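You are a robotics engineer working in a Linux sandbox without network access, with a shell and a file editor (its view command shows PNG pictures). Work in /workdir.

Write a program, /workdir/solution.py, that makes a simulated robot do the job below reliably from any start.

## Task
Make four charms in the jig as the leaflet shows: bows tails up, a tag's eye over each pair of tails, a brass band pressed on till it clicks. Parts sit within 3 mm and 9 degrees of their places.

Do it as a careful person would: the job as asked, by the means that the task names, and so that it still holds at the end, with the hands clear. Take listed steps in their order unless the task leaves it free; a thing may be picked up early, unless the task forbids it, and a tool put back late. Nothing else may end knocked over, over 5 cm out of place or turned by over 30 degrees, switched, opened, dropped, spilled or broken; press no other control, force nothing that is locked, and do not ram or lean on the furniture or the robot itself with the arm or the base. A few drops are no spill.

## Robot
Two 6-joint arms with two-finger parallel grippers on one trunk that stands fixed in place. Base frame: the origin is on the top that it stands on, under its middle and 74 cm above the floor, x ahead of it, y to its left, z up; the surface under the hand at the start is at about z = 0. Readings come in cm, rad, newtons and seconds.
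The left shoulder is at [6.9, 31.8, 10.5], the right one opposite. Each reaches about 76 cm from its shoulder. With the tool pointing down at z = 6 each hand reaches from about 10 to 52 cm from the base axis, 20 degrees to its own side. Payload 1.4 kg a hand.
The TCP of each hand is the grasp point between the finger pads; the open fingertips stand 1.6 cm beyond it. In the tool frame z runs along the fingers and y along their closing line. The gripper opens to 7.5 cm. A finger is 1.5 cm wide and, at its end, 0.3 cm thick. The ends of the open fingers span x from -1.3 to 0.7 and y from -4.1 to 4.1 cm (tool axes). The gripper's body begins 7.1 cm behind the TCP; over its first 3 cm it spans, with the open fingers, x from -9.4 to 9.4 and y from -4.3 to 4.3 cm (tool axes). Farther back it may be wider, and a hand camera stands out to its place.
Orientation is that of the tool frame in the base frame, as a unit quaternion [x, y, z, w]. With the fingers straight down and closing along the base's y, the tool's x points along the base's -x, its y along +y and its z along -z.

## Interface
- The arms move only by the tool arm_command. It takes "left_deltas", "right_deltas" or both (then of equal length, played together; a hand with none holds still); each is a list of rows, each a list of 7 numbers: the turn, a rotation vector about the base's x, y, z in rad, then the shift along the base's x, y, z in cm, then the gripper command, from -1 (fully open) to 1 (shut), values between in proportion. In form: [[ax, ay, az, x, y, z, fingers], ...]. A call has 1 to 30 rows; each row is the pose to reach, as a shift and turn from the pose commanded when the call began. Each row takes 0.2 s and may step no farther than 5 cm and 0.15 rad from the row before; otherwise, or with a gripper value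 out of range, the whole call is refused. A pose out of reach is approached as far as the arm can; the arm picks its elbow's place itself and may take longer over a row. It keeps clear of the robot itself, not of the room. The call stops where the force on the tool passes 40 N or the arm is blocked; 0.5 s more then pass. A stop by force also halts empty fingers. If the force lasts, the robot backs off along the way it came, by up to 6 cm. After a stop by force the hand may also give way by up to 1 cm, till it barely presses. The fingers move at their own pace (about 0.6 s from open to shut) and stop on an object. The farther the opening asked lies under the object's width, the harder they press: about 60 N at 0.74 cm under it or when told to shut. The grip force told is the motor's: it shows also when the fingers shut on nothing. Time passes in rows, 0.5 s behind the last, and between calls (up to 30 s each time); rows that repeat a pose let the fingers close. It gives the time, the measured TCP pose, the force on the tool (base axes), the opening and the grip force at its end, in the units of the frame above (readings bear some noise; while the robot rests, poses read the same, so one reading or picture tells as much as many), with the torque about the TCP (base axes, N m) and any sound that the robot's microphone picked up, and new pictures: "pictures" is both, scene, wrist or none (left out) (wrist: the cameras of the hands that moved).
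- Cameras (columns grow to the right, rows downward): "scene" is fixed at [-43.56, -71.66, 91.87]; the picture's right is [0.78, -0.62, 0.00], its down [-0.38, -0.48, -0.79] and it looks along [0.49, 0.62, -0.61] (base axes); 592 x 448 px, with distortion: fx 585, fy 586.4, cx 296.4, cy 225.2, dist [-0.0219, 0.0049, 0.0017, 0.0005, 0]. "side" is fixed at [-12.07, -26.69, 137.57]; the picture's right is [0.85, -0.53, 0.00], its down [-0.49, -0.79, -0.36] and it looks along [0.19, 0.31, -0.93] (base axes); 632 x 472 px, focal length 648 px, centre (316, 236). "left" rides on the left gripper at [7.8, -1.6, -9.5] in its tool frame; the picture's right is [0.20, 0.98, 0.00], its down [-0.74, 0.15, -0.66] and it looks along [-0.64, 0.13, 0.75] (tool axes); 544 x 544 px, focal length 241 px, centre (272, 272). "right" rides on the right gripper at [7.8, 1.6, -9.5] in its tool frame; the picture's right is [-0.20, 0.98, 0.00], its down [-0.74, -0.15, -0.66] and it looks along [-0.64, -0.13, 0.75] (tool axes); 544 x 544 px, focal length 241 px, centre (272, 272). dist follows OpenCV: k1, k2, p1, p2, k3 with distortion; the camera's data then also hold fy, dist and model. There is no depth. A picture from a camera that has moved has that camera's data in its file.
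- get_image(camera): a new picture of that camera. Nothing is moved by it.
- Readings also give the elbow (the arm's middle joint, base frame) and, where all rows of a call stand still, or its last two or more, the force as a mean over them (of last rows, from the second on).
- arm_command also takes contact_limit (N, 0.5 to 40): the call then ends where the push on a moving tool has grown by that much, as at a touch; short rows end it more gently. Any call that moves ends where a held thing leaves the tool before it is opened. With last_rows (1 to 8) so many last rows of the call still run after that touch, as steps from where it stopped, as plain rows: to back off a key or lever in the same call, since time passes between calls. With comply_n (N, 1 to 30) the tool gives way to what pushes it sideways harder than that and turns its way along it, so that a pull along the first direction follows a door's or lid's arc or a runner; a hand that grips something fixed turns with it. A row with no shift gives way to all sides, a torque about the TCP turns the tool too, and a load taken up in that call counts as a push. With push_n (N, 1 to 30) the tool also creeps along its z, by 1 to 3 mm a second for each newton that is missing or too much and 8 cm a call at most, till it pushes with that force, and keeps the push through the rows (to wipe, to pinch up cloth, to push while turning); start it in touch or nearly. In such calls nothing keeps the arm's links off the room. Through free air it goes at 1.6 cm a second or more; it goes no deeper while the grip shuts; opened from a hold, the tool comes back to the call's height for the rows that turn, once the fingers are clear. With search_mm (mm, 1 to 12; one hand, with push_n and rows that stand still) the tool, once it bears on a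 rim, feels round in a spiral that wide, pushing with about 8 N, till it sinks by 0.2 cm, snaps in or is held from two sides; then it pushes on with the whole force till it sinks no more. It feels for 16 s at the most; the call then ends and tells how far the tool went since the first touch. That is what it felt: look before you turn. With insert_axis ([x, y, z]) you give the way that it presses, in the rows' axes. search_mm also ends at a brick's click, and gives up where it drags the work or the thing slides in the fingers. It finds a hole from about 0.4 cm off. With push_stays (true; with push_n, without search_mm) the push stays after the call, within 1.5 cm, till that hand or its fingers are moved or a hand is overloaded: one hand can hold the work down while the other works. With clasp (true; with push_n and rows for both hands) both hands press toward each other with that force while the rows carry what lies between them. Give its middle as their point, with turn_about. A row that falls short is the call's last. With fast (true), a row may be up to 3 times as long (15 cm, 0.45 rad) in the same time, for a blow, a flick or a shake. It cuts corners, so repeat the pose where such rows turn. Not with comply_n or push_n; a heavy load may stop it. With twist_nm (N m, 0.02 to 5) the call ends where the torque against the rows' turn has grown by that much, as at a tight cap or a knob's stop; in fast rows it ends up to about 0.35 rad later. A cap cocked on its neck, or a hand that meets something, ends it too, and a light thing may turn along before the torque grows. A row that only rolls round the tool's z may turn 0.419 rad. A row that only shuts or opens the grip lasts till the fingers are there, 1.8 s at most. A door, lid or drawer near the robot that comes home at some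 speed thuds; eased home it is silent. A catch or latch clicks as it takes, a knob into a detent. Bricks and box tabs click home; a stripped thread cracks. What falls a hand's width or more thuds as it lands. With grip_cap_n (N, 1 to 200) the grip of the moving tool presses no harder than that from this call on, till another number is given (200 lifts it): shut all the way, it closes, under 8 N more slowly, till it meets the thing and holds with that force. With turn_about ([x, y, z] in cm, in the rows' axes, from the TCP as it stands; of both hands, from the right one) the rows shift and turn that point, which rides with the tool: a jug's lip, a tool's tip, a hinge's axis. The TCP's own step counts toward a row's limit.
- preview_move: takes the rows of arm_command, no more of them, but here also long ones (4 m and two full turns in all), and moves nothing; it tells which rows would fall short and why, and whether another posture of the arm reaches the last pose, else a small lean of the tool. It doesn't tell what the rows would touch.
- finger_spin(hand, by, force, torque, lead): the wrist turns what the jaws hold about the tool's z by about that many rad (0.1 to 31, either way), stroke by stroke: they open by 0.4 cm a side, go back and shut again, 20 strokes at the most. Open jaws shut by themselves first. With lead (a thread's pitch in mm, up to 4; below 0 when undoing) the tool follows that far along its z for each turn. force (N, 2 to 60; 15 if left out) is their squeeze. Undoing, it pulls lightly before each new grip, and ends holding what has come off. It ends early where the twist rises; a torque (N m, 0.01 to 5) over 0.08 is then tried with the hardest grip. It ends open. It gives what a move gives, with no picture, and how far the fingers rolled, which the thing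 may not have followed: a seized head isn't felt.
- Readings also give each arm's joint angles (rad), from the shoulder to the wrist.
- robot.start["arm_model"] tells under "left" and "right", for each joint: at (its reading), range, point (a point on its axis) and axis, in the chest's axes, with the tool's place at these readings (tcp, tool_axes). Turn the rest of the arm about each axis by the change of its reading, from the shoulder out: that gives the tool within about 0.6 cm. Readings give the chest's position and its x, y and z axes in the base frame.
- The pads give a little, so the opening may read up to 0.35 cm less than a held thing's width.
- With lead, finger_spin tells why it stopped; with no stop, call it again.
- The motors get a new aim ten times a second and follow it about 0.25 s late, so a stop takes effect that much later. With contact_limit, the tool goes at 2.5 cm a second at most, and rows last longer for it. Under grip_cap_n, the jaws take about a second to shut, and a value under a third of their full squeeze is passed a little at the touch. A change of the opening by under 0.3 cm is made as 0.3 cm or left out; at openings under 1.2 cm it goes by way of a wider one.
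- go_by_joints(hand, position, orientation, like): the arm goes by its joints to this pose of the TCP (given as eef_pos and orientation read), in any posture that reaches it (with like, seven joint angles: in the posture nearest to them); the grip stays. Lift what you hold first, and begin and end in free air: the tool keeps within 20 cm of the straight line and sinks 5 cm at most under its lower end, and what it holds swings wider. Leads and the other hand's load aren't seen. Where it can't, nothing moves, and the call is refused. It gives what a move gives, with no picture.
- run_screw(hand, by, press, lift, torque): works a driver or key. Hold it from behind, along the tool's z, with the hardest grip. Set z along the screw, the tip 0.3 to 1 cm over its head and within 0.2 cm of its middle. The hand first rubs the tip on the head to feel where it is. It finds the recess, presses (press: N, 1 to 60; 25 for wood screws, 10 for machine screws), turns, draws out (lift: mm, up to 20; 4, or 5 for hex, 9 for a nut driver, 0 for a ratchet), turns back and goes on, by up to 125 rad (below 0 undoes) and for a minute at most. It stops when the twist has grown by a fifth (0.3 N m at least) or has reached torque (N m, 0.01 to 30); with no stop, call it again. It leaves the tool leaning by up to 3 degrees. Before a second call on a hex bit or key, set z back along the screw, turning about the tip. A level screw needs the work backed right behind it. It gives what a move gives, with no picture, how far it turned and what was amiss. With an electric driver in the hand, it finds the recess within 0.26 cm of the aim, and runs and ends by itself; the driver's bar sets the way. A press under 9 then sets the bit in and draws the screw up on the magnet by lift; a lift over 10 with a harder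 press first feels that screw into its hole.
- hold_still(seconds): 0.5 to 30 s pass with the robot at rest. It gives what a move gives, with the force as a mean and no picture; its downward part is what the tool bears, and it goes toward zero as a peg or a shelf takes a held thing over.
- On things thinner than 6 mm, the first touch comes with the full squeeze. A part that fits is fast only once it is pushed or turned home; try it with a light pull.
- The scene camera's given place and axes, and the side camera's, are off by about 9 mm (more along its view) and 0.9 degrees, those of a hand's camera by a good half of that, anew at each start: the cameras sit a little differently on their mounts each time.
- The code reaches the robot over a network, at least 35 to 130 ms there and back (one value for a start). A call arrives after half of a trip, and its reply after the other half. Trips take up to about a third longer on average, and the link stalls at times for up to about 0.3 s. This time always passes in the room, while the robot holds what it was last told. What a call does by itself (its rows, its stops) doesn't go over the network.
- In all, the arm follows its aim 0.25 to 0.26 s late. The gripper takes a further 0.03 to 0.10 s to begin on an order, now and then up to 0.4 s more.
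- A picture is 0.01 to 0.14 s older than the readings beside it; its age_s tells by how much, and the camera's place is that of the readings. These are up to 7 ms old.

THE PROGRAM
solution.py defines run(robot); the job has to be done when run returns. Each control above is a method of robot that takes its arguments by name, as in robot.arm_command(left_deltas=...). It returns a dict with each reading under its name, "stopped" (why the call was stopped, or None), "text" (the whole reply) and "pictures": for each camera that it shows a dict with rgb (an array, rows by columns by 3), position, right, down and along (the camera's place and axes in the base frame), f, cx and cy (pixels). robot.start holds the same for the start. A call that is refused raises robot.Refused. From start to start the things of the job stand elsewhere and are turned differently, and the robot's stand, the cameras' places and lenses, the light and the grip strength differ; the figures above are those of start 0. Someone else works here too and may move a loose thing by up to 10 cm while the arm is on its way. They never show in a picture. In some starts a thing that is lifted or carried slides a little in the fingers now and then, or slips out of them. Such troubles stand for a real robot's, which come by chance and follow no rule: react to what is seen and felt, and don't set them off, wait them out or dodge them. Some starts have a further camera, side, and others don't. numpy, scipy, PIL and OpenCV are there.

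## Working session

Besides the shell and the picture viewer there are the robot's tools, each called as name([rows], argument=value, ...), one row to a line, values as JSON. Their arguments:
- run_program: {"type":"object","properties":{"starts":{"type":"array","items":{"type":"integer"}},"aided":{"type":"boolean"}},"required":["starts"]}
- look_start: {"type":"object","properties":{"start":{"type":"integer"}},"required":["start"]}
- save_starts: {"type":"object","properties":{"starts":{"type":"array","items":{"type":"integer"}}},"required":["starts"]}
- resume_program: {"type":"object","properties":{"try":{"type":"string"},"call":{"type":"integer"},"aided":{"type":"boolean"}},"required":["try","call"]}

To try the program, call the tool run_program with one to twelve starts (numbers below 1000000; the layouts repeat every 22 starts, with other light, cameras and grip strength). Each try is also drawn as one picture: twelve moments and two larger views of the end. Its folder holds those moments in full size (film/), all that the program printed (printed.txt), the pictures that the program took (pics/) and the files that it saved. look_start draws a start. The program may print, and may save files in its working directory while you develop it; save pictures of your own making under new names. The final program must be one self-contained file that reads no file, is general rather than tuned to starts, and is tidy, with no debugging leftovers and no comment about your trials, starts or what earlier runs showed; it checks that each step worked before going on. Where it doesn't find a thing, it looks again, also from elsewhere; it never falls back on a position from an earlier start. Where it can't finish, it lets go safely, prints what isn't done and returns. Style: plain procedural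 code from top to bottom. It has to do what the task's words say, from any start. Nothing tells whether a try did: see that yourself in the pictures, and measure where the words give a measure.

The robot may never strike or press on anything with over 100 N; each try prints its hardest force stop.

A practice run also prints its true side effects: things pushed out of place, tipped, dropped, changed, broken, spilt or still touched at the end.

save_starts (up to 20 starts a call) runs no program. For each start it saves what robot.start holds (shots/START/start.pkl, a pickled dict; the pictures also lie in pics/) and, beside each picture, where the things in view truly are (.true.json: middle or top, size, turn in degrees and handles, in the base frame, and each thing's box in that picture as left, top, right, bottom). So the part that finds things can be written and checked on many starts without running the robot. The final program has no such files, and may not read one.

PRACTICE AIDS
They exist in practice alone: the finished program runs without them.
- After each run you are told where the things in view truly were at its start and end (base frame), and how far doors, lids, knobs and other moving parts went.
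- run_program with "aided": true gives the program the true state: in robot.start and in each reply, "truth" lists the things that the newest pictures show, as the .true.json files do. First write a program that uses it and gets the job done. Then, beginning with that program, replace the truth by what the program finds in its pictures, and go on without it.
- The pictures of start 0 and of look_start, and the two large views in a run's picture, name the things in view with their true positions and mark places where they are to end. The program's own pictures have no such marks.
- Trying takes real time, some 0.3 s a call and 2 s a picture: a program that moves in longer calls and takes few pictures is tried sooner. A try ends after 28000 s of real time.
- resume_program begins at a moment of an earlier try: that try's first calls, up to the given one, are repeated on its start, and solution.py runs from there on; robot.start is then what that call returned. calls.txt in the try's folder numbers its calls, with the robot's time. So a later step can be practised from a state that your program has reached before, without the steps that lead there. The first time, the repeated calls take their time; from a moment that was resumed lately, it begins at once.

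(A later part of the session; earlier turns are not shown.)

```bash
cd /workdir && cat src/a_arm.py src/b_shapes.py
```

```text
"""Makes four bow charms in the jig: bow, tag, brass band, in the leaflet's order.

Lengths are in cm and angles in rad; a pose is a 4 x 4 matrix. The hand cameras
match the edges of known shapes, and one Kalman filter turns these matches into
the places of the things and the errors of the arms' joints.
"""
import cv2
import numpy as np
from scipy.spatial.transform import Rotation

HANDS = ('left', 'right')
SIDE = {'left': 1, 'right': -1}
DEG = np.pi / 180
EYE = np.eye(4)
inv = np.linalg.inv
norm = np.linalg.norm

world = {}      # the robot, its last reply and the filter's covariance
arms = {}       # per hand: readings, command, joint errors, camera mount
things = {}     # per thing: kind, pose, and the hand that holds it, if any


# ---------------------------------------------------------------- poses

def shift(x=0.0, y=0.0, z=0.0):
    T = np.eye(4)
    T[:3, 3] = x, y, z
    return T


def turn(axis, angle):
    i, j = {'x': (1, 2), 'y': (2, 0), 'z': (0, 1)}[axis]
    T = np.eye(4)
    T[i, i] = T[j, j] = np.cos(angle)
    T[j, i] = np.sin(angle)
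    T[i, j] = -T[j, i]
    return T


def to_pose(v):
    """The pose with rotation vector v[:3] and position v[3:]."""
    T = shift(*v[3:])
    T[:3, :3] = cv2.Rodrigues(np.array(v[:3], float))[0]
    return T


def to_vector(T):
    return np.r_[Rotation.from_matrix(T[:3, :3]).as_rotvec(), T[:3, 3]]


def apply(T, points):
    return np.asarray(points, float) @ T[:3, :3].T + T[:3, 3]


def apart(a, b):
    return norm((a - b)[:2, 3])


def yaw_of(T):
    return np.arctan2(-T[0, 1], T[1, 1])


def downward(yaw=0.0, lean=0.0):
    """Fingers down; at yaw 0 the camera is on the robot's side, and lean > 0 lowers it."""
    return turn('z', yaw) @ turn('y', np.pi - lean)


# ---------------------------------------------------------------- arms

UPPER, FORE, BEND, DROP = 26.41, 25.22, 0.2402, 7.4
WRIST = np.array([-4.4, 0, -16.63])
LIMITS = np.array([[-2.5, 2.5], [-1.536, 2.059], [0.035, 3.054],
                   [-1.536, 1.536], [0.035, 3.107], [-2.059, 2.059]])


def base_of(hand):
    return np.array([6.0, 30.0 * SIDE[hand], 10.5])


def links(hand, q):
    """The frames of the shoulder, the elbow, the forearm's end and the tool."""
    shoulder = shift(*base_of(hand)) @ turn('z', q[0]) @ shift(x=2)
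    elbow = shoulder @ turn('y', q[1]) @ shift(z=UPPER)
    end = elbow @ turn('y', q[2] - BEND) @ shift(z=FORE)
    wrist = end @ turn('y', q[3] + BEND) @ shift(z=DROP)
    tool = wrist @ turn('x', q[4] - np.pi / 2) @ turn('z', q[5]) @ shift(*-WRIST)
    return shoulder, elbow, end, tool


def forward(hand, q):
    return links(hand, q)[3]


def joints(hand, T):
    """The joint angles for a tool pose; out of reach, those of the stretched arm."""
    w = apply(T, WRIST) - base_of(hand)
    swing = np.arctan2(w[1], w[0])
    M = turn('z', -swing) @ T
    pitch = np.arctan2(M[0, 2], M[2, 2]) % (2 * np.pi)
    r = np.hypot(w[0], w[1]) - 2 - DROP * np.sin(pitch)
    z = w[2] - DROP * np.cos(pitch)
    fold = np.arccos(np.clip((r * r + z * z - UPPER ** 2 - FORE ** 2) / (2 * UPPER * FORE), -1, 1))
    lift = np.arctan2(r, z) - np.arctan2(FORE * np.sin(fold), UPPER + FORE * np.cos(fold))
    return np.array([swing, lift, fold + BEND, pitch - lift - fold - BEND,
                     np.arccos(np.clip(M[1, 2], -1, 1)), np.arctan2(M[1, 0], M[1, 1])])


def within_limits(hand, q, spare):
    """The nearest joint angles that keep the motors that far from their ends."""
    bias = arms[hand]['bias']
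    return np.clip(q, LIMITS[:, 0] + bias + spare, LIMITS[:, 1] + bias - spare)


def spare_of(hand, q):
    """How far the joints are from their ends, and the elbow from being stretched."""
    read = q - arms[hand]['bias']
    return np.r_[read - LIMITS[:, 0], LIMITS[:, 1] - read, read[2] - BEND - 0.25]


def grip_for(gap):
    return float(np.clip(1 - gap / 3.76, -1, 1))


def require(condition, trouble):
    if not condition:
        raise RuntimeError(trouble)


def take_readings(reply):
    world['reply'] = reply
    world['clicked'] = world.get('clicked') or 'snap' in str(reply.get('heard'))
    for hand in HANDS:
        read = shift(*reply[hand + '_eef_pos'])
        read[:3, :3] = Rotation.from_quat(reply[hand + '_orientation']).as_matrix()
        arms[hand].update(read=read, q=joints(hand, read), gap=reply[hand + '_finger_gap'],
                          force=np.array(reply[hand + '_contact_force']))


def play(paths, may_stop=False, **options):
    """Sends each hand in paths through its list of poses, given in the motors' terms."""
    count = max(len(path) for path in paths.values())
    for first in range(0, count, 30):
        last = min(first + 30, count)
        rows = {}
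        for hand, path in paths.items():
            arm = arms[hand]
            part = [path[min(k, len(path) - 1)] for k in range(first, last)]
            rows[hand + '_deltas'] = [[*map(float, to_vector(T @ inv(arm['aim']))[:3]),
                                       *map(float, (T - arm['aim'])[:3, 3]), arm['grip']] for T in part]
            arm['aim'] = part[-1]
        wanted = {k: v for k, v in options.items() if k != 'pictures' or last == count}
        reply = world['robot'].arm_command(**rows, **wanted)
        take_readings(reply)
        if reply['stopped'] or 'out of reach' in reply['text']:
            for arm in arms.values():
                arm['aim'] = arm['read']
            require(may_stop, 'the arm was stopped')
            break
    return reply


def joint_path(hand, stops, pace=1.0):
    """Rows that take the arm through these joint angles, easing in and out."""
    q = [joints(hand, arms[hand]['aim']), *(within_limits(hand, stop, 0.01) - arms[hand]['bias'] for stop in stops)]
    q = np.vstack([np.linspace(a, b, 25) for a, b in zip(q, q[1:])])
    poses = [forward(hand, row) for row in q]
    steps = [to_vector(inv(a) @ b) for a, b in zip(poses, poses[1:])]
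    way = np.cumsum([0] + [max(norm(s[:3]) / 0.145, norm(s[3:]) / 4.8, 1e-9) / pace for s in steps])
    count = int(np.ceil(way[-1])) + 1
    speed = np.minimum(1, np.minimum(np.arange(count) + 0.5, np.arange(count)[::-1] + 0.5))
    marks = np.cumsum(speed) / speed.sum() * way[-1]
    return [forward(hand, [np.interp(m, way, column) for column in q.T]) for m in marks]


def line_path(hand, goal, step=2.0):
    """Rows that take the command straight to goal."""
    aim = arms[hand]['aim']
    v = to_vector(inv(aim) @ goal)
    count = int(np.ceil(max(norm(v[:3]) / 0.1, norm(v[3:]) / step, 1e-9)))
    return [aim @ to_pose(v * (k + 1) / count) for k in range(count)]


def polar(hand, swing, radius, height, lean=0.0):
    """The joint angles of a pose that faces away from the arm's base."""
    T = shift(*base_of(hand)[:2], height) @ turn('z', swing) @ shift(x=radius) @ downward(0, lean)
    return within_limits(hand, joints(hand, T), 0.06)


# ---------------------------------------------------------------- shapes
# A shape is a set of boxes, which hide things and must be kept clear of, and a
# table of points on its edges. A row of that table holds: the point, the edge's
# direction, its outward side, the change of colour to that side (0: any), when
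# it is an outline (1: its wall faces the camera, -1: faces away, 0: always) and,
# for a point on the axis of a round rod, the rod's radius and the angle round its end.

ANY, DARKER, LIGHTER = (0, 0, 0), (-0.58, -0.58, -0.58), (0.58, 0.58, 0.58)
GREENER, REDDER, BLUER = (-0.7, 0.7, 0), (0.7, -0.7, 0), (-0.4, -0.2, 0.9)
STATIONS = (9.9, 3.3, -3.3, -9.9)
POCKET_X, SADDLE_X, PLATE, SEAT, TAIL_TOP = 2.05, -1.9, 0.8, 2.6, 4.8
EYE_X = 1.9
FIXTURES = ('jig', 'holder', 'rest')
SLOTS = [(x, y) for x in (-3.2, 3.2) for y in (3.6, -3.6)]
BERTHS = [(-3.0, y) for y in (6.6, 2.2, -2.2, -6.6)]


def box(x0, x1, y0, y1, z0, z1):
    return [[x0, y0, z0], [x1, y1, z1]]


def edge(a, b, out, colour, when=0, spacing=0.45):
    a, b = np.array(a, float), np.array(b, float)
    count = max(1, round(norm(b - a) / spacing) - 1)
    return [[*(a + (b - a) * (k + 1) / (count + 1)), *(b - a), *out, *colour, when, 0, 0]
            for k in range(count)]


def rim(x0, x1, y0, y1, z, colour, when=0):
    corners = [(x0, y0, z), (x0, y1, z), (x1, y1, z), (x1, y0, z)]
    sides = [(-1, 0, 0), (0, 1, 0), (1, 0, 0), (0, -1, 0)]
    return [row for k in range(4) for row in edge(corners[k], corners[(k + 1) % 4], sides[k], colour, when)]


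def arc(x, y, z, radius, colour, when=0, angles=range(0, 360, 30)):
    return [[x + radius * c, y + radius * s, z, -s, c, 0, c, s, 0, *colour, when, 0, 0]
            for c, s in ((np.cos(a * DEG), np.sin(a * DEG)) for a in angles)]


def rod(heights, radius, colour, angles=(0, 180)):
    return [[0, 0, z, 0, 0, 1, 0, 0, 0, *colour, 0, radius, a * DEG] for z in heights for a in angles]


def slab(x, y, height):
    return rim(-x, x, -y, y, height, GREENER, -1) + rim(-x, x, -y, y, 0, GREENER, 1)


def jig_shape():
    boxes, edges = [box(-4.25, 4.25, -15, 15, 0, PLATE)], slab(4.25, 15, PLATE)
    edges += rim(-4.055, -2.945, -5.52, 5.52, PLATE, ANY)
    for x in (-3.25, 3.25):
        for y in (-14, 14):
            boxes.append(box(x - 0.4, x + 0.4, y - 0.4, y + 0.4, PLATE, 1.02))
            edges += arc(x, y, 1.02, 0.41, LIGHTER, -1)
    for y in STATIONS:
        x0, x1 = SADDLE_X - 0.55, SADDLE_X + 0.55
        boxes += [box(POCKET_X - 1, POCKET_X + 1, y - 2.9, y + 2.9, PLATE, 1.7),
                  box(x0, x1, y - 1.4, y + 1.4, PLATE, SEAT),
                  box(x0, x1, y - 1.4, y - 1, SEAT, 3.3), box(x0, x1, y + 1, y + 1.4, SEAT, 3.3)]
        edges += rim(POCKET_X - 1, POCKET_X + 1, y - 2.9, y + 2.9, 1.7, DARKER)
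        edges += rim(x0, x1, y - 1, y + 1, SEAT, DARKER)[:3] + rim(x0, x1, y - 1, y + 1, SEAT, DARKER)[4:7]
        for side in (-1, 1):
            edges += edge((x0, y + side * 1.4, 3.3), (x1, y + side * 1.4, 3.3), (0, side, 0), DARKER, 0, 0.3)
    return boxes, edges


def holder_shape():
    edges = slab(5.2, 7.2, 1.6)
    for x, y in SLOTS:
        edges += rim(x - 0.6, x + 0.6, y - 2.5, y + 2.5, 1.6, LIGHTER, 1)
    return [box(-5.2, 5.2, -7.2, 7.2, 0, 1.6)], edges


def rest_shape():
    boxes = [box(-6.6, 6.6, -8.8, 8.8, 0, 0.8)] + [box(x - 0.3, x + 0.3, -8.3, 8.3, 0.8, 1.8) for x in (-4.8, -1.3)]
    return boxes, slab(6.6, 8.8, 0.8)


def leaflet_shape():
    slope = np.tan(30 * DEG)
    edges = edge((0, -21, 0.15), (0, 21, 0.15), (-1, 0, 0), GREENER, 0, 1.0)
    for y in (-21.05, 21.05):
        edges += edge((0, y, 0.15), (10 * slope, y, 10.15), (0, np.sign(y), 0), GREENER, 0, 0.7)
    return [box(z * slope, 19.5, -21, 21, z, z + 1.5) for z in np.arange(0, 26, 1.5)], edges


def bow_shape():
    edges = rod(np.arange(2.3, 3.6, 0.2), 0.2, GREENER) + rod([3.64], 0.2, GREENER, (60, 90, 120))
    edges += rod(np.arange(0.9, 1.7, 0.2), 0.36, REDDER)
    return [box(-0.4, 0.4, -2.3, 2.3, 0, 1.8), box(-0.22, 0.22, -0.22, 0.22, 1.8, 4.0)], edges


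def tag_shape():
    edges = []
    for z, when in ((0, 1), (0.3, -1)):
        for side in (-1, 1):
            edges += edge((-1.8, side * 0.9, z), (1.8, side * 0.9, z), (0, side, 0), GREENER, when, 0.3)
            edges += arc(side * 1.7, 0, z, 0.9, GREENER, when, np.arange(-75, 76, 15) + 90 - side * 90)
    return [box(-2.4, 2.4, -0.8, 0.8, 0, 0.3)], edges


def band_shape():
    edges = arc(0, 0, 0.92, 0.59, BLUER, 0, range(0, 360, 15)) + arc(0, 0, 0.06, 0.59, BLUER, 1, range(0, 360, 30))
    edges += arc(0, 0, 0.9, 0.27, LIGHTER)
    return [box(-0.55, 0.55, -0.55, 0.55, 0, 0.95)], edges


SHAPES = {kind: tuple(np.array(rows, float) for rows in make())
          for kind, make in (('jig', jig_shape), ('holder', holder_shape), ('rest', rest_shape),
                             ('leaflet', leaflet_shape), ('bow', bow_shape), ('tag', tag_shape),
                             ('band', band_shape))}


def circle(radius, z, x=0.0):
    return np.array([(x + radius * np.cos(a), radius * np.sin(a), z) for a in np.arange(12) * 30 * DEG])


# Per part: points round each of its convex pieces that show its colour.
LOOP = np.array([(0.3 * np.cos(b), 1.2 + 0.88 * np.sin(b) * np.cos(a), 0.9 + 0.78 * np.sin(b) * np.sin(a))
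                 for a in np.arange(0, 360, 30) * DEG for b in np.arange(30, 151, 30) * DEG])
HULLS = {'bow': (LOOP, LOOP * [1, -1, 1], np.vstack([circle(0.18, z) for z in (1.8, 2.5, 3.2, 3.8)])),
         'tag': (np.vstack([circle(0.85, z, x) for x in (-1.7, -0.6, 0.6, 1.7) for z in (0, 0.3)]),),
         'band': (np.vstack([circle(0.6, 0), circle(0.6, 1)]),)}
SKINS = {kind: np.vstack(hulls) for kind, hulls in HULLS.items()}

# Corners of the two fingers of the right hand, y counted outward from the pad; the left hand is its mirror image.
FINGERS = np.array([
    [[0.54, 0.027, 1.547], [0.615, 0.276, 1.556], [0.66, 0.76, -1.265], [0.702, 2.366, -5.161],
     [-0.675, -0.025, 1.327], [-3.902, 0.129, -2.667]],
    [[0.522, 0.026, 1.545], [0.601, 0.286, 1.553], [0.609, 0.768, -1.171], [0.597, 2.441, -5.167],
     [-0.608, -0.028, 1.404], [-4.061, 0.138, -2.484]]])
TIP = 1.6


def finger_edges(hand, gap):
    rows = []
    for corners, side, inner_gap in zip(FINGERS, (-SIDE[hand], SIDE[hand]), (4.8, 0.8)):
        c = (corners + [0, gap / 2, 0]) * [1, side, 1]
        rows += edge(c[0], c[1], (0, 0, 1), ANY, 0, 0.08)
        rows += edge(c[1], c[2], (0, side, 0), ANY, 0, 0.22) + edge(c[2], c[3], (0, side, 0), ANY, 0, 0.3)
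        if gap > inner_gap:
            rows += edge(c[0], c[4], (0, -side, 0), ANY, 0, 0.25) + edge(c[4], c[5], (0, -side, 0), ANY, 0, 0.35)
    return np.array(rows)
```

```bash
cd /workdir && cat src/c_see.py
```

```text
# ---------------------------------------------------------------- pictures

def view_of(hand, picture):
    """A picture with the arm's readings and its maps of colour."""
    rgb = picture['rgb'].astype(np.float32)
    soft = cv2.GaussianBlur(rgb, (0, 0), 0.8)
    total = soft.sum(2) + 15
    return dict(hand=hand, rgb=rgb, q=arms[hand]['q'], gap=arms[hand]['gap'], f=picture['f'],
                centre=np.array([picture['cx'], picture['cy']]) - 0.5, light=total / 3,
                red=(soft[..., 0] - soft[..., 1]) / total, yellow=(soft[..., 1] - soft[..., 2]) / total)


def colour_mask(view, colour):
    red, yellow = view['red'], view['yellow']
    if colour == 'green':
        return (red < -0.2) & (yellow > 0.04)
    if colour == 'grey':
        return (abs(red) < 0.1) & (abs(yellow) < 0.05) & (view['light'] > 45)
    if colour == 'wood':
        return (red > 0.02) & (red + 2 * yellow > 0.17)
    if colour == 'brass':
        return (red > -0.05) & (yellow > 0.18)
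    if colour == 'brass on red':
        return (red > 0) & (yellow > 0.1)
    return red > 0.3


def pixels(view, points):
    return points[..., :2] / np.maximum(points[..., 2:], 0.5) * view['f'] + view['centre']


def tool_pose(hand, q=None):
    """Where the tool truly is, as far as the filter knows."""
    arm = arms[hand]
    return forward(hand, (arm['q'] if q is None else q) + arm['bias'] + arm['play'])


def pose_of(name):
    thing = things[name]
    return tool_pose(thing['hand']) @ thing['pose'] if thing['hand'] else thing['pose']


def camera_pose(view):
    return view['camera'] if 'camera' in view else tool_pose(view['hand'], view['q']) @ arms[view['hand']]['mount']


def corners_of(boxes):
    return np.array([[b[i, 0], b[j, 1], b[k, 2]] for b in boxes for i in (0, 1) for j in (0, 1) for k in (0, 1)])


def gripper_mask(view):
    """True where the hand's own fingers and body fill the picture."""
    if 'mask' not in view:
        finger = np.array([[0.7, -0.05, 1.62], [0.7, 0.36, 1.62], [-0.75, -0.05, 1.55], [0.7, 2.6, -5.2],
                           [0.7, -0.05, -6.5], [-4.1, -0.05, -2.4], [-7, 0, -7], [-7, 3, -7], [0.7, 2.6, -6.5]])
        hulls = [(finger + [0, view['gap'] / 2, 0]) * [1, side, 1] for side in (-1, 1)]
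        hulls.append(corners_of(np.array([box(-9, 1, -6, 6, -14, -6)])))
        mask = np.zeros(view['light'].shape, np.uint8)
        for hull in hulls:
            uv = pixels(view, apply(inv(arms[view['hand']]['mount']), hull))
            cv2.fillConvexPoly(mask, cv2.convexHull(np.rint(uv).astype(np.int32)), 1)
        view['mask'] = cv2.dilate(mask, np.ones((3, 3))) > 0
    return view['mask']


def in_sight(view, uv):
    at = np.rint(uv).astype(int)
    inside = ((at >= 4) & (at < np.array(view['light'].shape[::-1]) - 4)).all(-1)
    at = at * inside[..., None]
    return inside & ~gripper_mask(view)[at[..., 1], at[..., 0]]


def behind(points, eye, boxes):
    """True for the points that one of the boxes hides from the eye."""
    ray = (eye - points)[:, None] + 1e-9
    a = (boxes[:, 0] + 0.03 - points[:, None]) / ray
    b = (boxes[:, 1] - 0.03 - points[:, None]) / ray
    enter, leave = np.minimum(a, b).max(2), np.maximum(a, b).min(2)
    return ((enter < leave) & (enter > 0) & (enter < 1)).any(1)


def outline(view, edges, X):
    """Of edges at pose X before the camera: the points on view, their outward normals in the picture, their colours."""
    point, along, out, colour = (edges[:, k:k + 3].copy() for k in (0, 3, 6, 9))
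    when, radius, angle = edges[:, 12:].T
    ray = inv(X)[:3, 3] - point
    ray /= norm(ray, axis=1)[:, None]
    r = radius > 0
    across = np.cross(along[r], ray[r])
    across /= norm(across, axis=1)[:, None] + 1e-9
    out[r] = np.cos(angle[r, None]) * across + np.sin(angle[r, None]) * np.cross(ray[r], across)
    along[r] = np.cross(ray[r], out[r])
    point += radius[:, None] * out
    uv = pixels(view, apply(X, point))
    normal = (pixels(view, apply(X, point + 1e-3 * along)) - uv)[:, ::-1] * [1, -1]
    normal *= np.sign(((pixels(view, apply(X, point + 1e-3 * out)) - uv) * normal).sum(1))[:, None]
    normal /= norm(normal, axis=1)[:, None] + 1e-12
    shown = (when * (ray * out).sum(1) >= 0) & (apply(X, point)[:, 2] > 2)
    return point[shown], normal[shown], colour[shown]


def nearest_steps(view, uv, normal, colour, reach):
    """Along each normal, the offset and the strength of the best step in colour."""
    s = np.arange(-reach - 2.5, reach + 2.6, 0.5)
    profile = 0
    for k in (-1, 0, 1):
        at = (uv[:, None] + normal[:, None] * s[:, None] + k * (normal[:, ::-1] * [1, -1])[:, None]).astype(np.float32)
        profile = profile + cv2.remap(view['rgb'], at[..., 0], at[..., 1], cv2.INTER_LINEAR, None, cv2.BORDER_REPLICATE) / 3
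    taps = (-0.06, -0.25, -0.5, -0.48, 0, 0.48, 0.5, 0.25, 0.06)
    slope = sum(tap * profile[:, k:len(s) - 8 + k] for k, tap in enumerate(taps))
    s = s[4:-4]
    step = np.where(colour.any(1)[:, None], np.einsum('nsc,nc->ns', slope, colour), norm(slope, axis=2))
    peak = (step[:, 1:-1] >= step[:, :-2]) & (step[:, 1:-1] > step[:, 2:])
    k = np.argmax(peak * step[:, 1:-1] * np.exp(-0.5 * (s[1:-1] / reach) ** 2), 1) + 1
    n = np.arange(len(uv))
    a, b, c = step[n, k - 1], step[n, k], step[n, k + 1]
    return s[k] + np.clip(0.25 * (a - c) / np.minimum(a - 2 * b + c, -1e-6), -0.5, 0.5), b * peak[n, k - 1]


def fit_edges(sights, X0, prior, start, reaches):
    """Moves a shape from pose X0 (before the camera) until its edges meet those in the pictures.

    sights lists (view, edges, test for points that can be seen). Gives the move, its
    covariance, the number of points on view and the share of them that met an edge.
    """
    move, stiffness = np.array(start, float), inv(prior)
    for reach in reaches:
        X = X0 @ to_pose(move)
        found, count = [], 0
        for view, edges, visible in sights:
            point, normal, colour = outline(view, edges, X)
            keep = visible(point, X)
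            if keep.sum() < 6:
                return move, prior, 0, 0.0
            point, normal, colour = point[keep], normal[keep], colour[keep]
            uv = pixels(view, apply(X, point))
            offset, strength = nearest_steps(view, uv, normal, colour, reach)
            found.append(np.c_[point, normal, uv + normal * offset[:, None]][strength > 6])
            count += len(point)
        point, normal, target = np.split(np.vstack(found), [3, 5], axis=1)
        noise = max(0.25, reach / 10) ** 2 * (1 + len(point) / 20)
        for width in np.array([1, 0.5, 0.25, 0.2, 0.2]) * max(reach, 2.5):
            X = X0 @ to_pose(move)
            seen = apply(X, point)
            miss = ((target - pixels(view, seen)) * normal).sum(1)
            pull = np.c_[normal, -(normal * seen[:, :2]).sum(1) / seen[:, 2]] * view['f'] / seen[:, 2:]
            J = np.c_[np.cross(point, pull @ X[:3, :3]), pull @ X0[:3, :3]]
            weighted = J.T / (1 + (miss / width) ** 2) / noise
            covariance = inv(weighted @ J + stiffness)
            move = move + covariance @ (weighted @ miss - stiffness @ move)
    return move, covariance, count, (abs(miss) < 1).sum() / count


def calibrate_mount(hand, views):
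    """Finds the camera's true place on the hand from the outlines of the fingers."""
    X0 = inv(arms[hand]['mount'])
    axis = np.arange(-1.5, 1.51, 0.1)
    shifts = np.stack(np.meshgrid(axis, axis, axis), -1).reshape(-1, 3)
    image = np.mean([cv2.GaussianBlur(np.sqrt(view['rgb']), (0, 0), 1.5) for view in views], 0)
    du, dv = cv2.Sobel(image, -1, 1, 0), cv2.Sobel(image, -1, 0, 1)
    score = 0
    for point, normal, _ in zip(*outline(views[0], finger_edges(hand, views[0]['gap']), X0)):
        u, v = np.clip(np.rint(pixels(views[0], apply(X0, point + shifts))), 0, len(image) - 1).astype(int).T
        score = score + np.minimum(norm(du[v, u] * normal[0] + dv[v, u] * normal[1], axis=1), 3)
    sights = [(view, finger_edges(hand, view['gap']), lambda point, X: np.ones(len(point), bool)) for view in views]
    prior = np.diag([0.02] * 3 + [1.0] * 3) ** 2
    move, _, _, share = fit_edges(sights, X0, prior, np.r_[0, 0, 0, shifts[score.argmax()]], (6, 3, 2))
    arms[hand]['mount'] = inv(X0 @ to_pose(move))
    return share


# ---------------------------------------------------------------- the filter
# Its state has six numbers for each thing (a small move of it) and two sets of six for
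# each arm: the joints' lasting bias, and their play, which fades as the arm moves on.

BIAS = np.array([0.01, 0.03, 0.03, 0.04, 0.04, 0.04])
PLAY = np.array([0.003, 0.004, 0.005, 0.006, 0.004, 0.004])
ON_TABLE = (0.001, 0.001, 0.2, 4.0, 4.0, 0.01)
FIT_ERROR = (0.002, 0.002, 0.002, 0.01, 0.01, 0.01)


def slot(key):
    if key not in world['slots']:
        world['slots'].append(key)
        world['cov'] = np.pad(world['cov'], (0, 6))
    k = 6 * world['slots'].index(key)
    return slice(k, k + 6)


def set_spread(key, spread, pose=EYE):
    s, axes = slot(key), np.kron(np.eye(2), pose[:3, :3])
    world['cov'][s, :] = world['cov'][:, s] = 0
    world['cov'][s, s] = axes.T @ np.diag(np.square(spread)) @ axes


def set_thing(name, pose, spread, hand=None):
    """Notes a thing's pose and how unsure that is, in the base's axes or those of the hand that holds it."""
    things.setdefault(name, {}).update(kind=name.split()[0], pose=pose, hand=hand)
    set_spread(name, spread, pose)


def loosen(name):
    """Allows for a thing having been nudged along the table."""
    world['cov'][slot(name), slot(name)] += np.diag(np.square((0, 0, 0.01, 0.15, 0.15, 0)))


def fade_play(hand, q):
    arm, s = arms[hand], slot((hand, 'play'))
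    keep = 0.97 * np.exp(-norm(q - arm['q_seen']) / 0.4) if (q != arm['q_seen']).any() else 1.0
    world['cov'][s, :] *= keep
    world['cov'][:, s] *= keep
    world['cov'][s, s] += np.diag(PLAY ** 2 * (1 - keep ** 2))
    arm.update(play=arm['play'] * keep, q_seen=q)


def align(view, name, reaches=(8, 4, 2), least=0.55, start=None, search=()):
    """Matches a thing in a picture and, if it fits, lets the filter learn from it.

    The match begins at the expected pose, or at start. While it is poor, it is begun
    anew on rings round that pose, whose radii search lists.
    """
    hand, thing = view['hand'], things[name]
    fade_play(hand, view['q'])
    camera = camera_pose(view)
    pose = pose_of(name)
    H = np.zeros((6, len(world['cov'])))
    H[:, slot(name)] = np.eye(6)
    if not thing['hand']:
        tool = tool_pose(hand, view['q'])
        J = [to_vector(inv(pose) @ tool @ inv(tool_pose(hand, view['q'] + 1e-5 * e)) @ pose) / 1e-5 for e in np.eye(6)]
        H[:, slot((hand, 'bias'))] = H[:, slot((hand, 'play'))] = np.transpose(J)
    prior = H @ world['cov'] @ H.T + np.diag(np.square(FIT_ERROR))
    blockers = [(inv(pose_of(other)) @ pose, SHAPES[things[other]['kind']][0]) for other in things
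                if norm(pose_of(other)[:3, 3] - pose[:3, 3]) < 20 and (other != name or name in FIXTURES)]

    def visible(point, X):
        keep = in_sight(view, pixels(view, apply(X, point)))
        for T, boxes in blockers:
            keep &= ~behind(apply(T, point), apply(T, inv(X)[:3, 3]), boxes)
        return keep

    def fit(aside):
        first = (np.zeros(6) if start is None else to_vector(inv(pose) @ start)) + np.r_[0, 0, 0, aside, 0]
        return fit_edges([(view, SHAPES[thing['kind']][1], visible)], inv(camera) @ pose, prior, first, reaches)

    enough = 0.15 * len(SHAPES[thing['kind']][1])
    move, covariance, count, share = fit((0, 0))
    for radius in search:
        if count >= enough and share < 0.8:
            best = max((fit(radius * np.array([np.cos(a), np.sin(a)])) for a in np.arange(8) * 45 * DEG),
                       key=lambda result: result[3] * (result[2] >= enough))
            if best[3] > share + 0.15:
                move, covariance, count, share = best
    surprise = move @ inv(prior) @ move
    trace('align', name, count, round(share, 2), round(surprise, 1), move, np.sqrt(np.diag(covariance)))
    if count < enough or share < least or (surprise > 60 and (share < 0.8 or count < 60)):
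        return False
    gain = world['cov'] @ H.T @ inv(prior)
    change = gain @ move
    world['cov'] -= gain @ (prior - covariance) @ gain.T
    for key in world['slots']:
        if key in things:
            things[key]['pose'] = things[key]['pose'] @ to_pose(change[slot(key)])
        elif key[0] in HANDS:
            arms[key[0]][key[1]] = arms[key[0]][key[1]] + change[slot(key)]
    return True


# ---------------------------------------------------------------- the table from above

def grid_of(xs, ys):
    return np.stack(np.meshgrid(xs, ys, indexing='ij'), -1)


CELL = 0.5
GRID = grid_of(np.arange(-10, 80, CELL), np.arange(-95, 95, CELL))


def top_map(views, colour, height):
    """Per cell of the grid: 1 where the views show that colour, -1 where another, 0 where unseen."""
    votes, weights = 0, 0
    points = np.dstack([GRID, np.full(GRID.shape[:2], height)])
    for view in views:
        camera = camera_pose(view)
        seen = apply(inv(camera), points)
        uv = pixels(view, seen).astype(np.float32)
        steepness = (camera[2, 3] - height) / norm(seen, axis=2)
        weight = in_sight(view, uv) * (seen[..., 2] > 2) * (steepness > 0.3) * steepness ** 2
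        mask = colour_mask(view, colour).astype(np.float32)
        votes = votes + weight * (2 * cv2.remap(mask, uv[..., 0], uv[..., 1], cv2.INTER_LINEAR) - 1)
        weights = weights + weight
    return (votes / (weights + 0.01)).astype(np.float32)


def plan_view(x, y):
    return [(-x - 1.5, x + 1.5, -y - 1.5, y + 1.5, -1), (-x, x, -y, y, 1)]


# Per thing: its colour, the height at which that is looked for, and the patches that do (1) and don't (-1) have it.
LOOKS = {'jig': ('grey', 1.0, plan_view(4.25, 15)),
         'holder': ('wood', 1.2, plan_view(5.4, 7.4)),
         'rest': ('wood', 0.7, plan_view(6.6, 8.8)),
         'leaflet': ('grey', 0.0, [(-2.5, 5, -26, 26, -1), (0, 12, -21, 21, 1)])}


def best_match(views, name):
    """The score (up to 1) and the pose of the place on the table that looks most like that thing."""
    colour, height, patches = LOOKS[name]
    image = top_map(views, colour, height)
    for known in set(FIXTURES) & set(things) - {name}:
        x, y, _ = apply(inv(pose_of(known)), np.dstack([GRID, image])).transpose(2, 0, 1)
        image[(abs(x) < SHAPES[known][0][0, 1, 0] + 1) & (abs(y) < SHAPES[known][0][0, 1, 1] + 1)] = -1
    half = int(np.hypot(*np.abs(patches[0])[[1, 3]]) / CELL) + 1
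    offsets = grid_of(*[np.arange(-half, half + 1) * CELL] * 2)
    best = (-1, EYE)
    for yaw in np.arange(-90, 90, 4) * DEG:
        x, y = (offsets @ turn('z', yaw)[:2, :2]).transpose(2, 0, 1)
        kernel = np.zeros(x.shape, np.float32)
        for x0, x1, y0, y1, sign in patches:
            kernel[(x >= x0) & (x <= x1) & (y >= y0) & (y <= y1)] = sign
        kernel /= 2 * np.where(kernel > 0, (kernel > 0).sum(), (kernel < 0).sum())
        score = cv2.filter2D(image, -1, kernel, borderType=cv2.BORDER_CONSTANT)
        at = np.unravel_index(score.argmax(), score.shape)
        if score[at] > best[0]:
            best = (score[at], shift(*GRID[at]) @ turn('z', yaw))
    return best


def begin(robot):
    world.clear(), arms.clear(), things.clear()
    world.update(robot=robot, slots=[], cov=np.zeros((0, 0)), count=0, empty=[], green=np.zeros(GRID.shape[:2], bool))
    arms.update({hand: dict(grip=-1.0, bias=np.zeros(6), play=np.zeros(6), failed=[]) for hand in HANDS})
    take_readings(robot.start)
    for hand, arm in arms.items():
        picture = robot.start['pictures'][hand]
        camera = shift(*picture['position'])
        camera[:3, :3] = Rotation.from_matrix(np.transpose([picture[k] for k in ('right', 'down', 'along')])).as_matrix()
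        arm.update(aim=arm['read'], mount=inv(arm['read']) @ camera, q_seen=arm['q'])
        set_spread((hand, 'bias'), BIAS)
        set_spread((hand, 'play'), PLAY)
```

```bash
cd /workdir && cat src/d_plan.py
```

```text
# ---------------------------------------------------------------- keeping clear

# Balls (x, y, z, radius) that fill a finger, y counted from its pad, and the rest of the hand.
FINGER_BALLS = np.array([(x, r, z, r) for z, r, xs in (
    (1.4, 0.16, (-0.5, -0.15, 0.15, 0.45)), (1.0, 0.2, (-0.8, -0.4, 0, 0.42)), (0.5, 0.24, (-1.2, -0.65, -0.1, 0.4)),
    (-0.2, 0.32, (-1.7, -1, -0.3, 0.35)), (-1.3, 0.45, (-2.5, -1.2, 0.2)), (-3, 0.9, (-3.6, -1.8, 0)),
    (-5.2, 1.4, (-5.2, -2.8, -0.5))) for x in xs])
BODY_BALLS = np.array([(x, y, -9.3, 2.8) for x in (-7, -4.4, -1.5) for y in (-2.6, 2.6)]
                      + [(-4.4, 0, -13, 4.2), (-4.4, 0, -16.6, 4.2)])
STAND = np.array([box(-6, 5.5, -5.5, 5.5, 0, 10), box(-30, 3, -3, 3, 0, 70)], float)
BASE_PLATE = np.array([box(-4.5, 4.5, -10.5, 10.5, 0, 0.3)], float)
BASE_CORE = np.array([box(-1, 1, -8.5, 8.5, 0, 5)], float)      # the robot keeps its hands 3 cm from this


def balls(hand, q, gap):
    """Balls (x, y, z, radius) that fill the hand, and those that fill the arm."""
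    shoulder, elbow, end, tool = links(hand, q)
    fingers = [(FINGER_BALLS + [0, gap / 2, 0, 0]) * [1, side, 1, 1] for side in (-1, 1)]
    camera = [(7.8, -1.6 * SIDE[hand], -10.3, 2.7), (3.5, -SIDE[hand], -12, 1.6)]
    on_hand = np.vstack([*fingers, BODY_BALLS, camera])
    on_hand[:, :3] = apply(tool, on_hand[:, :3])
    on_arm = [(*base_of(hand)[:2], 4.5, 4.3)]
    on_arm += [(*apply(shoulder, (0, 0, z)), r) for z, r in ((0, 4.7), (6, 3.2), (12, 3), (18, 3.5))]
    on_arm += [(*elbow[:3, 3], 5.5)] + [(*apply(elbow @ turn('y', BEND), (-6, 0, z)), 4) for z in (2, 9, 16)]
    on_arm += [(*end[:3, 3], 4.5), (*apply(end @ turn('y', q[3] + BEND), (-7, 0, DROP)), 4.2)]
    return on_hand, np.array(on_arm)


def gap_to_boxes(spheres, pose, boxes):
    centres = apply(inv(pose), spheres[:, :3])[:, None]
    outside = np.maximum(boxes[:, 0] - centres, centres - boxes[:, 1])
    distance = norm(np.maximum(outside, 0), axis=2) + np.minimum(outside.max(2), 0)
    return distance.min(1) - spheres[:, 3]


def gap_between(a, b):
    return (norm(a[:, None, :3] - b[:, :3], axis=2) - a[:, 3:] - b[:, 3]).min()


def other(hand):
    return HANDS[hand == 'left']


def held_by(hand):
    return next((name for name in things if things[name]['hand'] == hand), None)


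def clearance(hand, q, gap, ignore=(), other_q=None):
    """The least room, in cm, round the arm at these joint angles."""
    on_hand, on_arm = balls(hand, q, gap)
    moving = np.vstack([on_hand, on_arm[3:]])
    other_arm = np.vstack(balls(other(hand), arms[other(hand)]['q'] if other_q is None else other_q, 7.5))
    room = [(moving[:, 2] - moving[:, 3]).min(), gap_to_boxes(moving, EYE, STAND).min() - 0.5,
            gap_between(on_hand, on_arm[:5]) - 0.5, gap_between(moving, other_arm) - 4,
            world['left edge'] + 0.5 - (moving[:, 1] + moving[:, 3]).max()]
    base = shift(*base_of(HANDS[int(on_hand[0, 1] < 0)])[:2])
    if on_hand[:, 0].min() < base[0, 3] + 9:
        room += [gap_to_boxes(on_hand, base, BASE_PLATE).min(),
                 gap_to_boxes(balls(hand, q - arms[hand]['bias'], gap)[0], base, BASE_CORE).min() - 3]
    for name, thing in things.items():
        if name == 'leaflet':
            room.append(gap_to_boxes(moving, thing['pose'], SHAPES[name][0]).min() - 0.7)
        elif not thing['hand'] and name not in ignore and norm(thing['pose'][:3, 3] - on_hand[0, :3]) < 30:
            room.append(gap_to_boxes(on_hand, thing['pose'], SHAPES[thing['kind']][0]).min())
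    return min(room)


def route(hand, goal):
    """Joint angles to pass through on the way to goal, or None."""
    arm = arms[hand]
    start = joints(hand, tool_pose(hand))
    gap = max(min(arm['gap'], 2.0), (1 - arm['grip']) * 3.76)
    if spare_of(hand, goal).min() < 0 or clearance(hand, goal, gap) < 0:
        return None
    need = min(1.0, clearance(hand, start, gap) - 0.3, clearance(hand, goal, gap) - 0.3)
    lowest = min(forward(hand, start)[2, 3], forward(hand, goal)[2, 3], 10) - 0.7

    stops = [start, goal] + [polar(hand, swing * DEG, radius, height, lean * DEG) for swing in range(-100, 101, 20)
                             for radius, height, lean in ((18, 15, 0), (24, 16, 10), (32, 16, 20))]
    for q in (start, goal):
        stops += [polar(hand, q[0], radius, 15) for radius in (24, 18)]
        farther = shift(8 * np.cos(q[0]), 8 * np.sin(q[0]), 2) @ forward(hand, q)
        stops.append(within_limits(hand, joints(hand, farther), 0.06))
    known = {}

    def free(i, j):
        if (i, j) not in known:
            between = np.linspace(stops[i], stops[j], int(abs(stops[i] - stops[j]).max() / 0.07) + 3)[1:]
            known[i, j] = all(forward(hand, q)[2, 3] > lowest and clearance(hand, q, gap) > need for q in between)
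        return known[i, j]

    vias = [i for i in range(2, len(stops)) if spare_of(hand, stops[i]).min() > 0]
    ways = [(0, 1)] + [(0, i, 1) for i in vias] + [(0, i, j, 1) for i in vias for j in vias if i != j]
    ways.sort(key=lambda way: sum(0.3 + norm(stops[i] - stops[j]) for i, j in zip(way, way[1:])))
    for way in ways[:250]:
        if free(*way[-2:]) and all(free(i, j) for i, j in zip(way, way[1:])):
            return [stops[i] for i in way[1:]]
    return None


def travel(hand, goal, **options):
    """Takes the tool through free air to a pose; False if there is no way."""
    stops = route(hand, joints(hand, goal))
    trace('travel', hand, goal[:3, 3], stops and len(stops))
    if stops:
        play({hand: joint_path(hand, stops, 0.8 if held_by(hand) else 1.0)}, **options)
    return bool(stops)


def parking(hand):
    """The joint angles of the arm drawn in and turned as far from the other one as the room allows."""
    far_off = polar(other(hand), -SIDE[hand] * np.pi / 2, 20, 16)
    choices = [polar(hand, swing * DEG * SIDE[hand], 20, 16) for swing in (70, 55, 40, 25, 10, 0)]
    return next((q for q in choices if clearance(hand, q, 7.5, (), far_off) > 1.5), choices[-1])


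def park(hand):
    q = within_limits(hand, arms[hand]['parking'], 0.06)
    require(norm(q - arms[hand]['q']) < 0.2 or travel(hand, forward(hand, q)), 'the idle arm has no way back')


# ---------------------------------------------------------------- grasps
# A hold is the tool's pose in a part's frame. A way to move a part is its cost, the hold
# by which it is taken and the hold by which it is put down; these differ if it has to be stood up.

TIP_HEIGHT = {'bow': 2.15, 'tag': -0.3, 'band': 0.4}    # of the fingertips over the part's underside
PAD_HEIGHT = {'bow': 2.9, 'tag': 0.15, 'band': 0.7}     # of the middle of the hold
ASKEW_COST = {'bow': 0.3, 'tag': 1.5, 'band': 0.0}      # of a hold with the fingers not closing along y
PINCH_SPOTS = {'bow': ((0, -1.4, 0.9), (0, 1.4, 0.9), (0, 0, 0.9), (0, 0, 2.7), (0, 0, 3.4)),
               'tag': [(x, 0, 0.15) for x in (-1.6, -0.8, 0, 0.8, 1.6)]}


def seat_in_jig(kind, station):
    x, z = {'bow': (POCKET_X, PLATE), 'tag': (POCKET_X - EYE_X, SEAT), 'band': (POCKET_X, SEAT + 0.3)}[kind]
    return shift(x, STATIONS[station], z)


def seat_of(kind, station):
    return pose_of('jig') @ seat_in_jig(kind, station)


def parts_at(station):
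    return [name for name in things if things[name].get('station') == station]


def width_in(name, G):
    """How wide a part is between the fingers in that hold."""
    kind = things[name]['kind']
    if kind == 'band' or not things[name]['lying']:
        return {'bow': 0.4, 'tag': 1.8 + 3.4 * abs(G[0, 1]), 'band': 1.2}[kind]
    x, y, z = apply(inv(G), SKINS[kind]).T
    return 2 * abs(y[(z < TIP + 0.2) & (x < 0.8) & (x > 0.8 * (z - TIP - 1))]).max(initial=0.2)


def hold(kind, yaw, lean, depth):
    """The hold, in degrees, with the middle of the fingertips that far past the middle of the hold."""
    return shift(z=PAD_HEIGHT[kind]) @ downward(yaw * DEG, lean * DEG) @ shift(z=depth - TIP)


def upright_hold(kind, yaw, lean, tip_height):
    drop = PAD_HEIGHT[kind] - tip_height - 0.6 * abs(np.sin(lean * DEG))
    return hold(kind, yaw, lean, drop / np.cos(lean * DEG))


def upright_ways(kind, on_rest=False):
    ways = []
    for yaw in range(0, 360, 90 if kind == 'tag' else 15):
        tip_height = max(TIP_HEIGHT[kind], 0.02 if not on_rest else -0.1 if yaw % 180 else -0.3)
        for lean in range(-40, 41, 10):
            for aside in (0, -0.3, 0.3) if kind == 'band' and abs(lean) < 25 else (0,):
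                G = turn('z', yaw * DEG) @ shift(x=aside) @ upright_hold(kind, 0, lean, tip_height)
                ways.append((3 * abs(lean) * DEG + 5 * abs(aside) + ASKEW_COST[kind] * (yaw % 180 > 0), G, G))
    return ways


def righting_ways(pose):
    """Ways to stand up a bow: by its tails if it leans or lies flat, by its knot if it is propped on a loop."""
    if pose[2, 2] > 0.6:
        return upright_ways('bow')
    if pose[2, 0] < -0.9:
        return [(0.1 * (slant - lean), hold('bow', yaw, side * slant, 0), hold('bow', yaw, side * lean, 0))
                for yaw, side in ((0, 1), (180, -1)) for slant in (53, 57) for lean in (50, 45, 42)]
    roll, ways = np.arctan2(pose[2, 1], pose[2, 2]), []
    for side in (1, -1) if pose[2, 0] > -0.15 else ():
        for lean in (25, 32, 40):
            take = shift(z=0.9) @ turn('x', -roll) @ downward(side * 90 * DEG, side * lean * DEG) @ shift(z=0.4 - TIP)
            ways += [(2 * left * DEG, take, shift(y=-2.3) @ turn('x', left * DEG) @ shift(y=2.3) @ take)
                     for left in (10, 25, 40, 50, 58)]
    return ways


def ways_for(name):
    """The ways to take a part such that it can be put down upright."""
    thing = things[name]
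    if not thing['lying']:
        return upright_ways(thing['kind'], 'home' in thing)
    if thing['kind'] != 'band':
        return righting_ways(thing['pose']) if thing['kind'] == 'bow' else []
    ways = [(0, upright_hold('band', yaw, lean, 0.15), upright_hold('band', yaw, -lean, 0.15))
            for yaw in range(0, 360, 15) for lean in (-32, 32)]
    return [way for way in ways if abs((thing['pose'] @ way[1])[:3, 1] @ thing.get('tried', np.zeros(3))) < 0.55]


def pinches(name):
    """Ways to pinch a bow or tag from above, however it lies; the narrow and deep ones cost least."""
    pose, ways = pose_of(name), []
    for spot in apply(pose, PINCH_SPOTS[things[name]['kind']]):
        holds = [(lean, depth, inv(pose) @ shift(*spot) @ downward(yaw * DEG, lean * DEG) @ shift(z=depth - TIP))
                 for yaw in range(0, 360, 10) for lean in (0, 20, -20) for depth in (0.5, 0.3, 0.1, -0.1)]
        costs = [1.5 * width_in(name, G) + 4 * (0.5 - depth) + abs(lean) / 25 for lean, depth, G in holds]
        ways += [(costs[k], holds[k][2], holds[k][2]) for k in np.argsort(costs)[:200] if width_in(name, holds[k][2]) < 2.7]
    return ways


def spins_of(kind, pose):
    """The poses in which a part looks the same as in this one."""
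    return [pose @ turn('z', yaw * DEG) for yaw in range(0, 360, {'bow': 180, 'tag': 360, 'band': 15}[kind])]


def above(hand, T):
    """The pose from which the tool goes down to T."""
    height = max(4.0, 10.5 - T[2, 3])
    q = joints(hand, shift(*(-0.6 * height * T[:2, 2]), height) @ T)
    return forward(hand, within_limits(hand, q, 0.08))


def strain(hand, T, gap, ignore):
    """How awkward it is to work at a pose, the more so near one where work has failed; infinite if the arm can't."""
    q, idle, rooms = joints(hand, T), arms[other(hand)]['parking'], []
    for pose, need in ((T, 0.03), (above(hand, T), 0.2), (shift(z=3.5) @ T, 0.2)):
        there = joints(hand, pose)
        rooms.append(clearance(hand, there, gap, ignore, idle) if spare_of(hand, there).min() > 0.035 else -1)
        if rooms[-1] < need:
            return np.inf
    cramped = np.maximum(0.35 - spare_of(hand, q)[:-1], 0).sum()
    cost = 0.1 / (rooms[0] + 0.03) + 4 * cramped + 3 * max(1.1 - q[2], 0) + 0.1 * abs(q[5])
    return cost + sum(3 * np.exp(-norm(q - failed) / 0.4) for failed in arms[hand]['failed'])


def takings(name, source, ways):
    """The ways, each with its hand, in which a part can be taken from source; the easiest first."""
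    found = [(cost + strain(hand, source @ take, width_in(name, take) + 1.0, [name]), hand, take, put)
             for cost, take, put in ways for hand in HANDS]
    return sorted([taking for taking in found if taking[0] < np.inf], key=lambda taking: taking[0])


def plan_transfer(name, choices, targets, station=None):
    """The easiest of these takings to bring a part to one of the targets, or None."""
    best, least, known = None, np.inf, {}
    ignore = [name] + ([] if station is None else parts_at(station))
    for cost, hand, take, put in choices:
        for target in targets if cost < least else ():
            T = target @ put
            key = (hand, *T[:3].round(2).flat)
            if key not in known:
                known[key] = strain(hand, T, width_in(name, put) + 0.8, ignore) + 0.4 * (1 + T[0, 0])
            if cost + known[key] < least:
                least = cost + known[key]
                best = dict(cost=least, name=name, hand=hand, take=take, put=put, target=target, station=station)
    return best


def free_spots(near):
    """Places on the bare table with room all round, the nearest first."""
    bare = cv2.erode(world['green'].astype(np.uint8), np.ones((13, 13))) > 0
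    spots = np.array([(x, y, 0, 3.6) for x, y in GRID[::5, ::5][bare[::5, ::5]] if 5 < x < 45]).reshape(-1, 4)
    for name, thing in things.items():
        if not thing['hand']:
            spots = spots[gap_to_boxes(spots, thing['pose'], SHAPES[thing['kind']][0]) > 0]
    return sorted(spots[:, :2], key=lambda spot: norm(spot - near))[:60]


def plan_set_down(name, choices, station):
    """The easiest of these takings to stand a part on the table where it can go on to that station, or None."""
    kind = things[name]['kind']
    onward = upright_ways(kind)
    seats = spins_of(kind, seat_of(kind, station))
    any_hold = [(cost, hand, G, G) for cost, G, _ in onward for hand in HANDS]
    if not choices or not plan_transfer(name, any_hold, seats, station):
        return None
    best, least = None, np.inf
    for count, spot in enumerate(free_spots((pose_of(name) + seats[0])[:2, 3] / 2)):
        for yaw in ((0,) if kind == 'band' else (0, 35, -35, 70, -70)) if least > 3 + 0.4 * count else ():
            place = shift(*spot) @ turn('z', yaw * DEG)
            first = plan_transfer(name, choices, spins_of(kind, place @ shift(z=0.7 * (kind == 'tag'))))
            if first and first['cost'] < least:
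                second = plan_transfer(name, takings(name, place, onward), seats, station)
                if second and first['cost'] + second['cost'] < least:
                    best, least = dict(first, place=place), first['cost'] + second['cost']
    return best


def plan_lay_down(name, choices):
    """One of these takings to lay a part on the open table, tilted as it is; or None.

    A tilted bow is laid such that it can be stood up once it has fallen flat.
    """
    kind, pose = things[name]['kind'], pose_of(name)
    tilted = turn('z', -np.arctan2(pose[1, 2], pose[0, 2])) @ pose
    skin = apply(tilted, SKINS[kind])
    tilted = shift(*-skin.mean(0)[:2], 0.4 - skin[:, 2].min()) @ tilted
    for spot in free_spots(pose[:2, 3]) if choices else ():
        for yaw in (180, 135, -135, 90, -90, 45, -45, 0):
            place = shift(*spot) @ turn('z', yaw * DEG)
            plan = plan_transfer(name, choices[:20], [place @ tilted])
            flat = place @ shift(-1.2, 0, 0.4) @ turn('y', 90 * DEG)
            if plan and (kind != 'bow' or pose[2, 2] > 0.95 or any(way[0] < 2.5 for way in takings(name, flat, righting_ways(flat)))):
                return dict(plan, place=place @ tilted, tumbles=True)
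    return None
```

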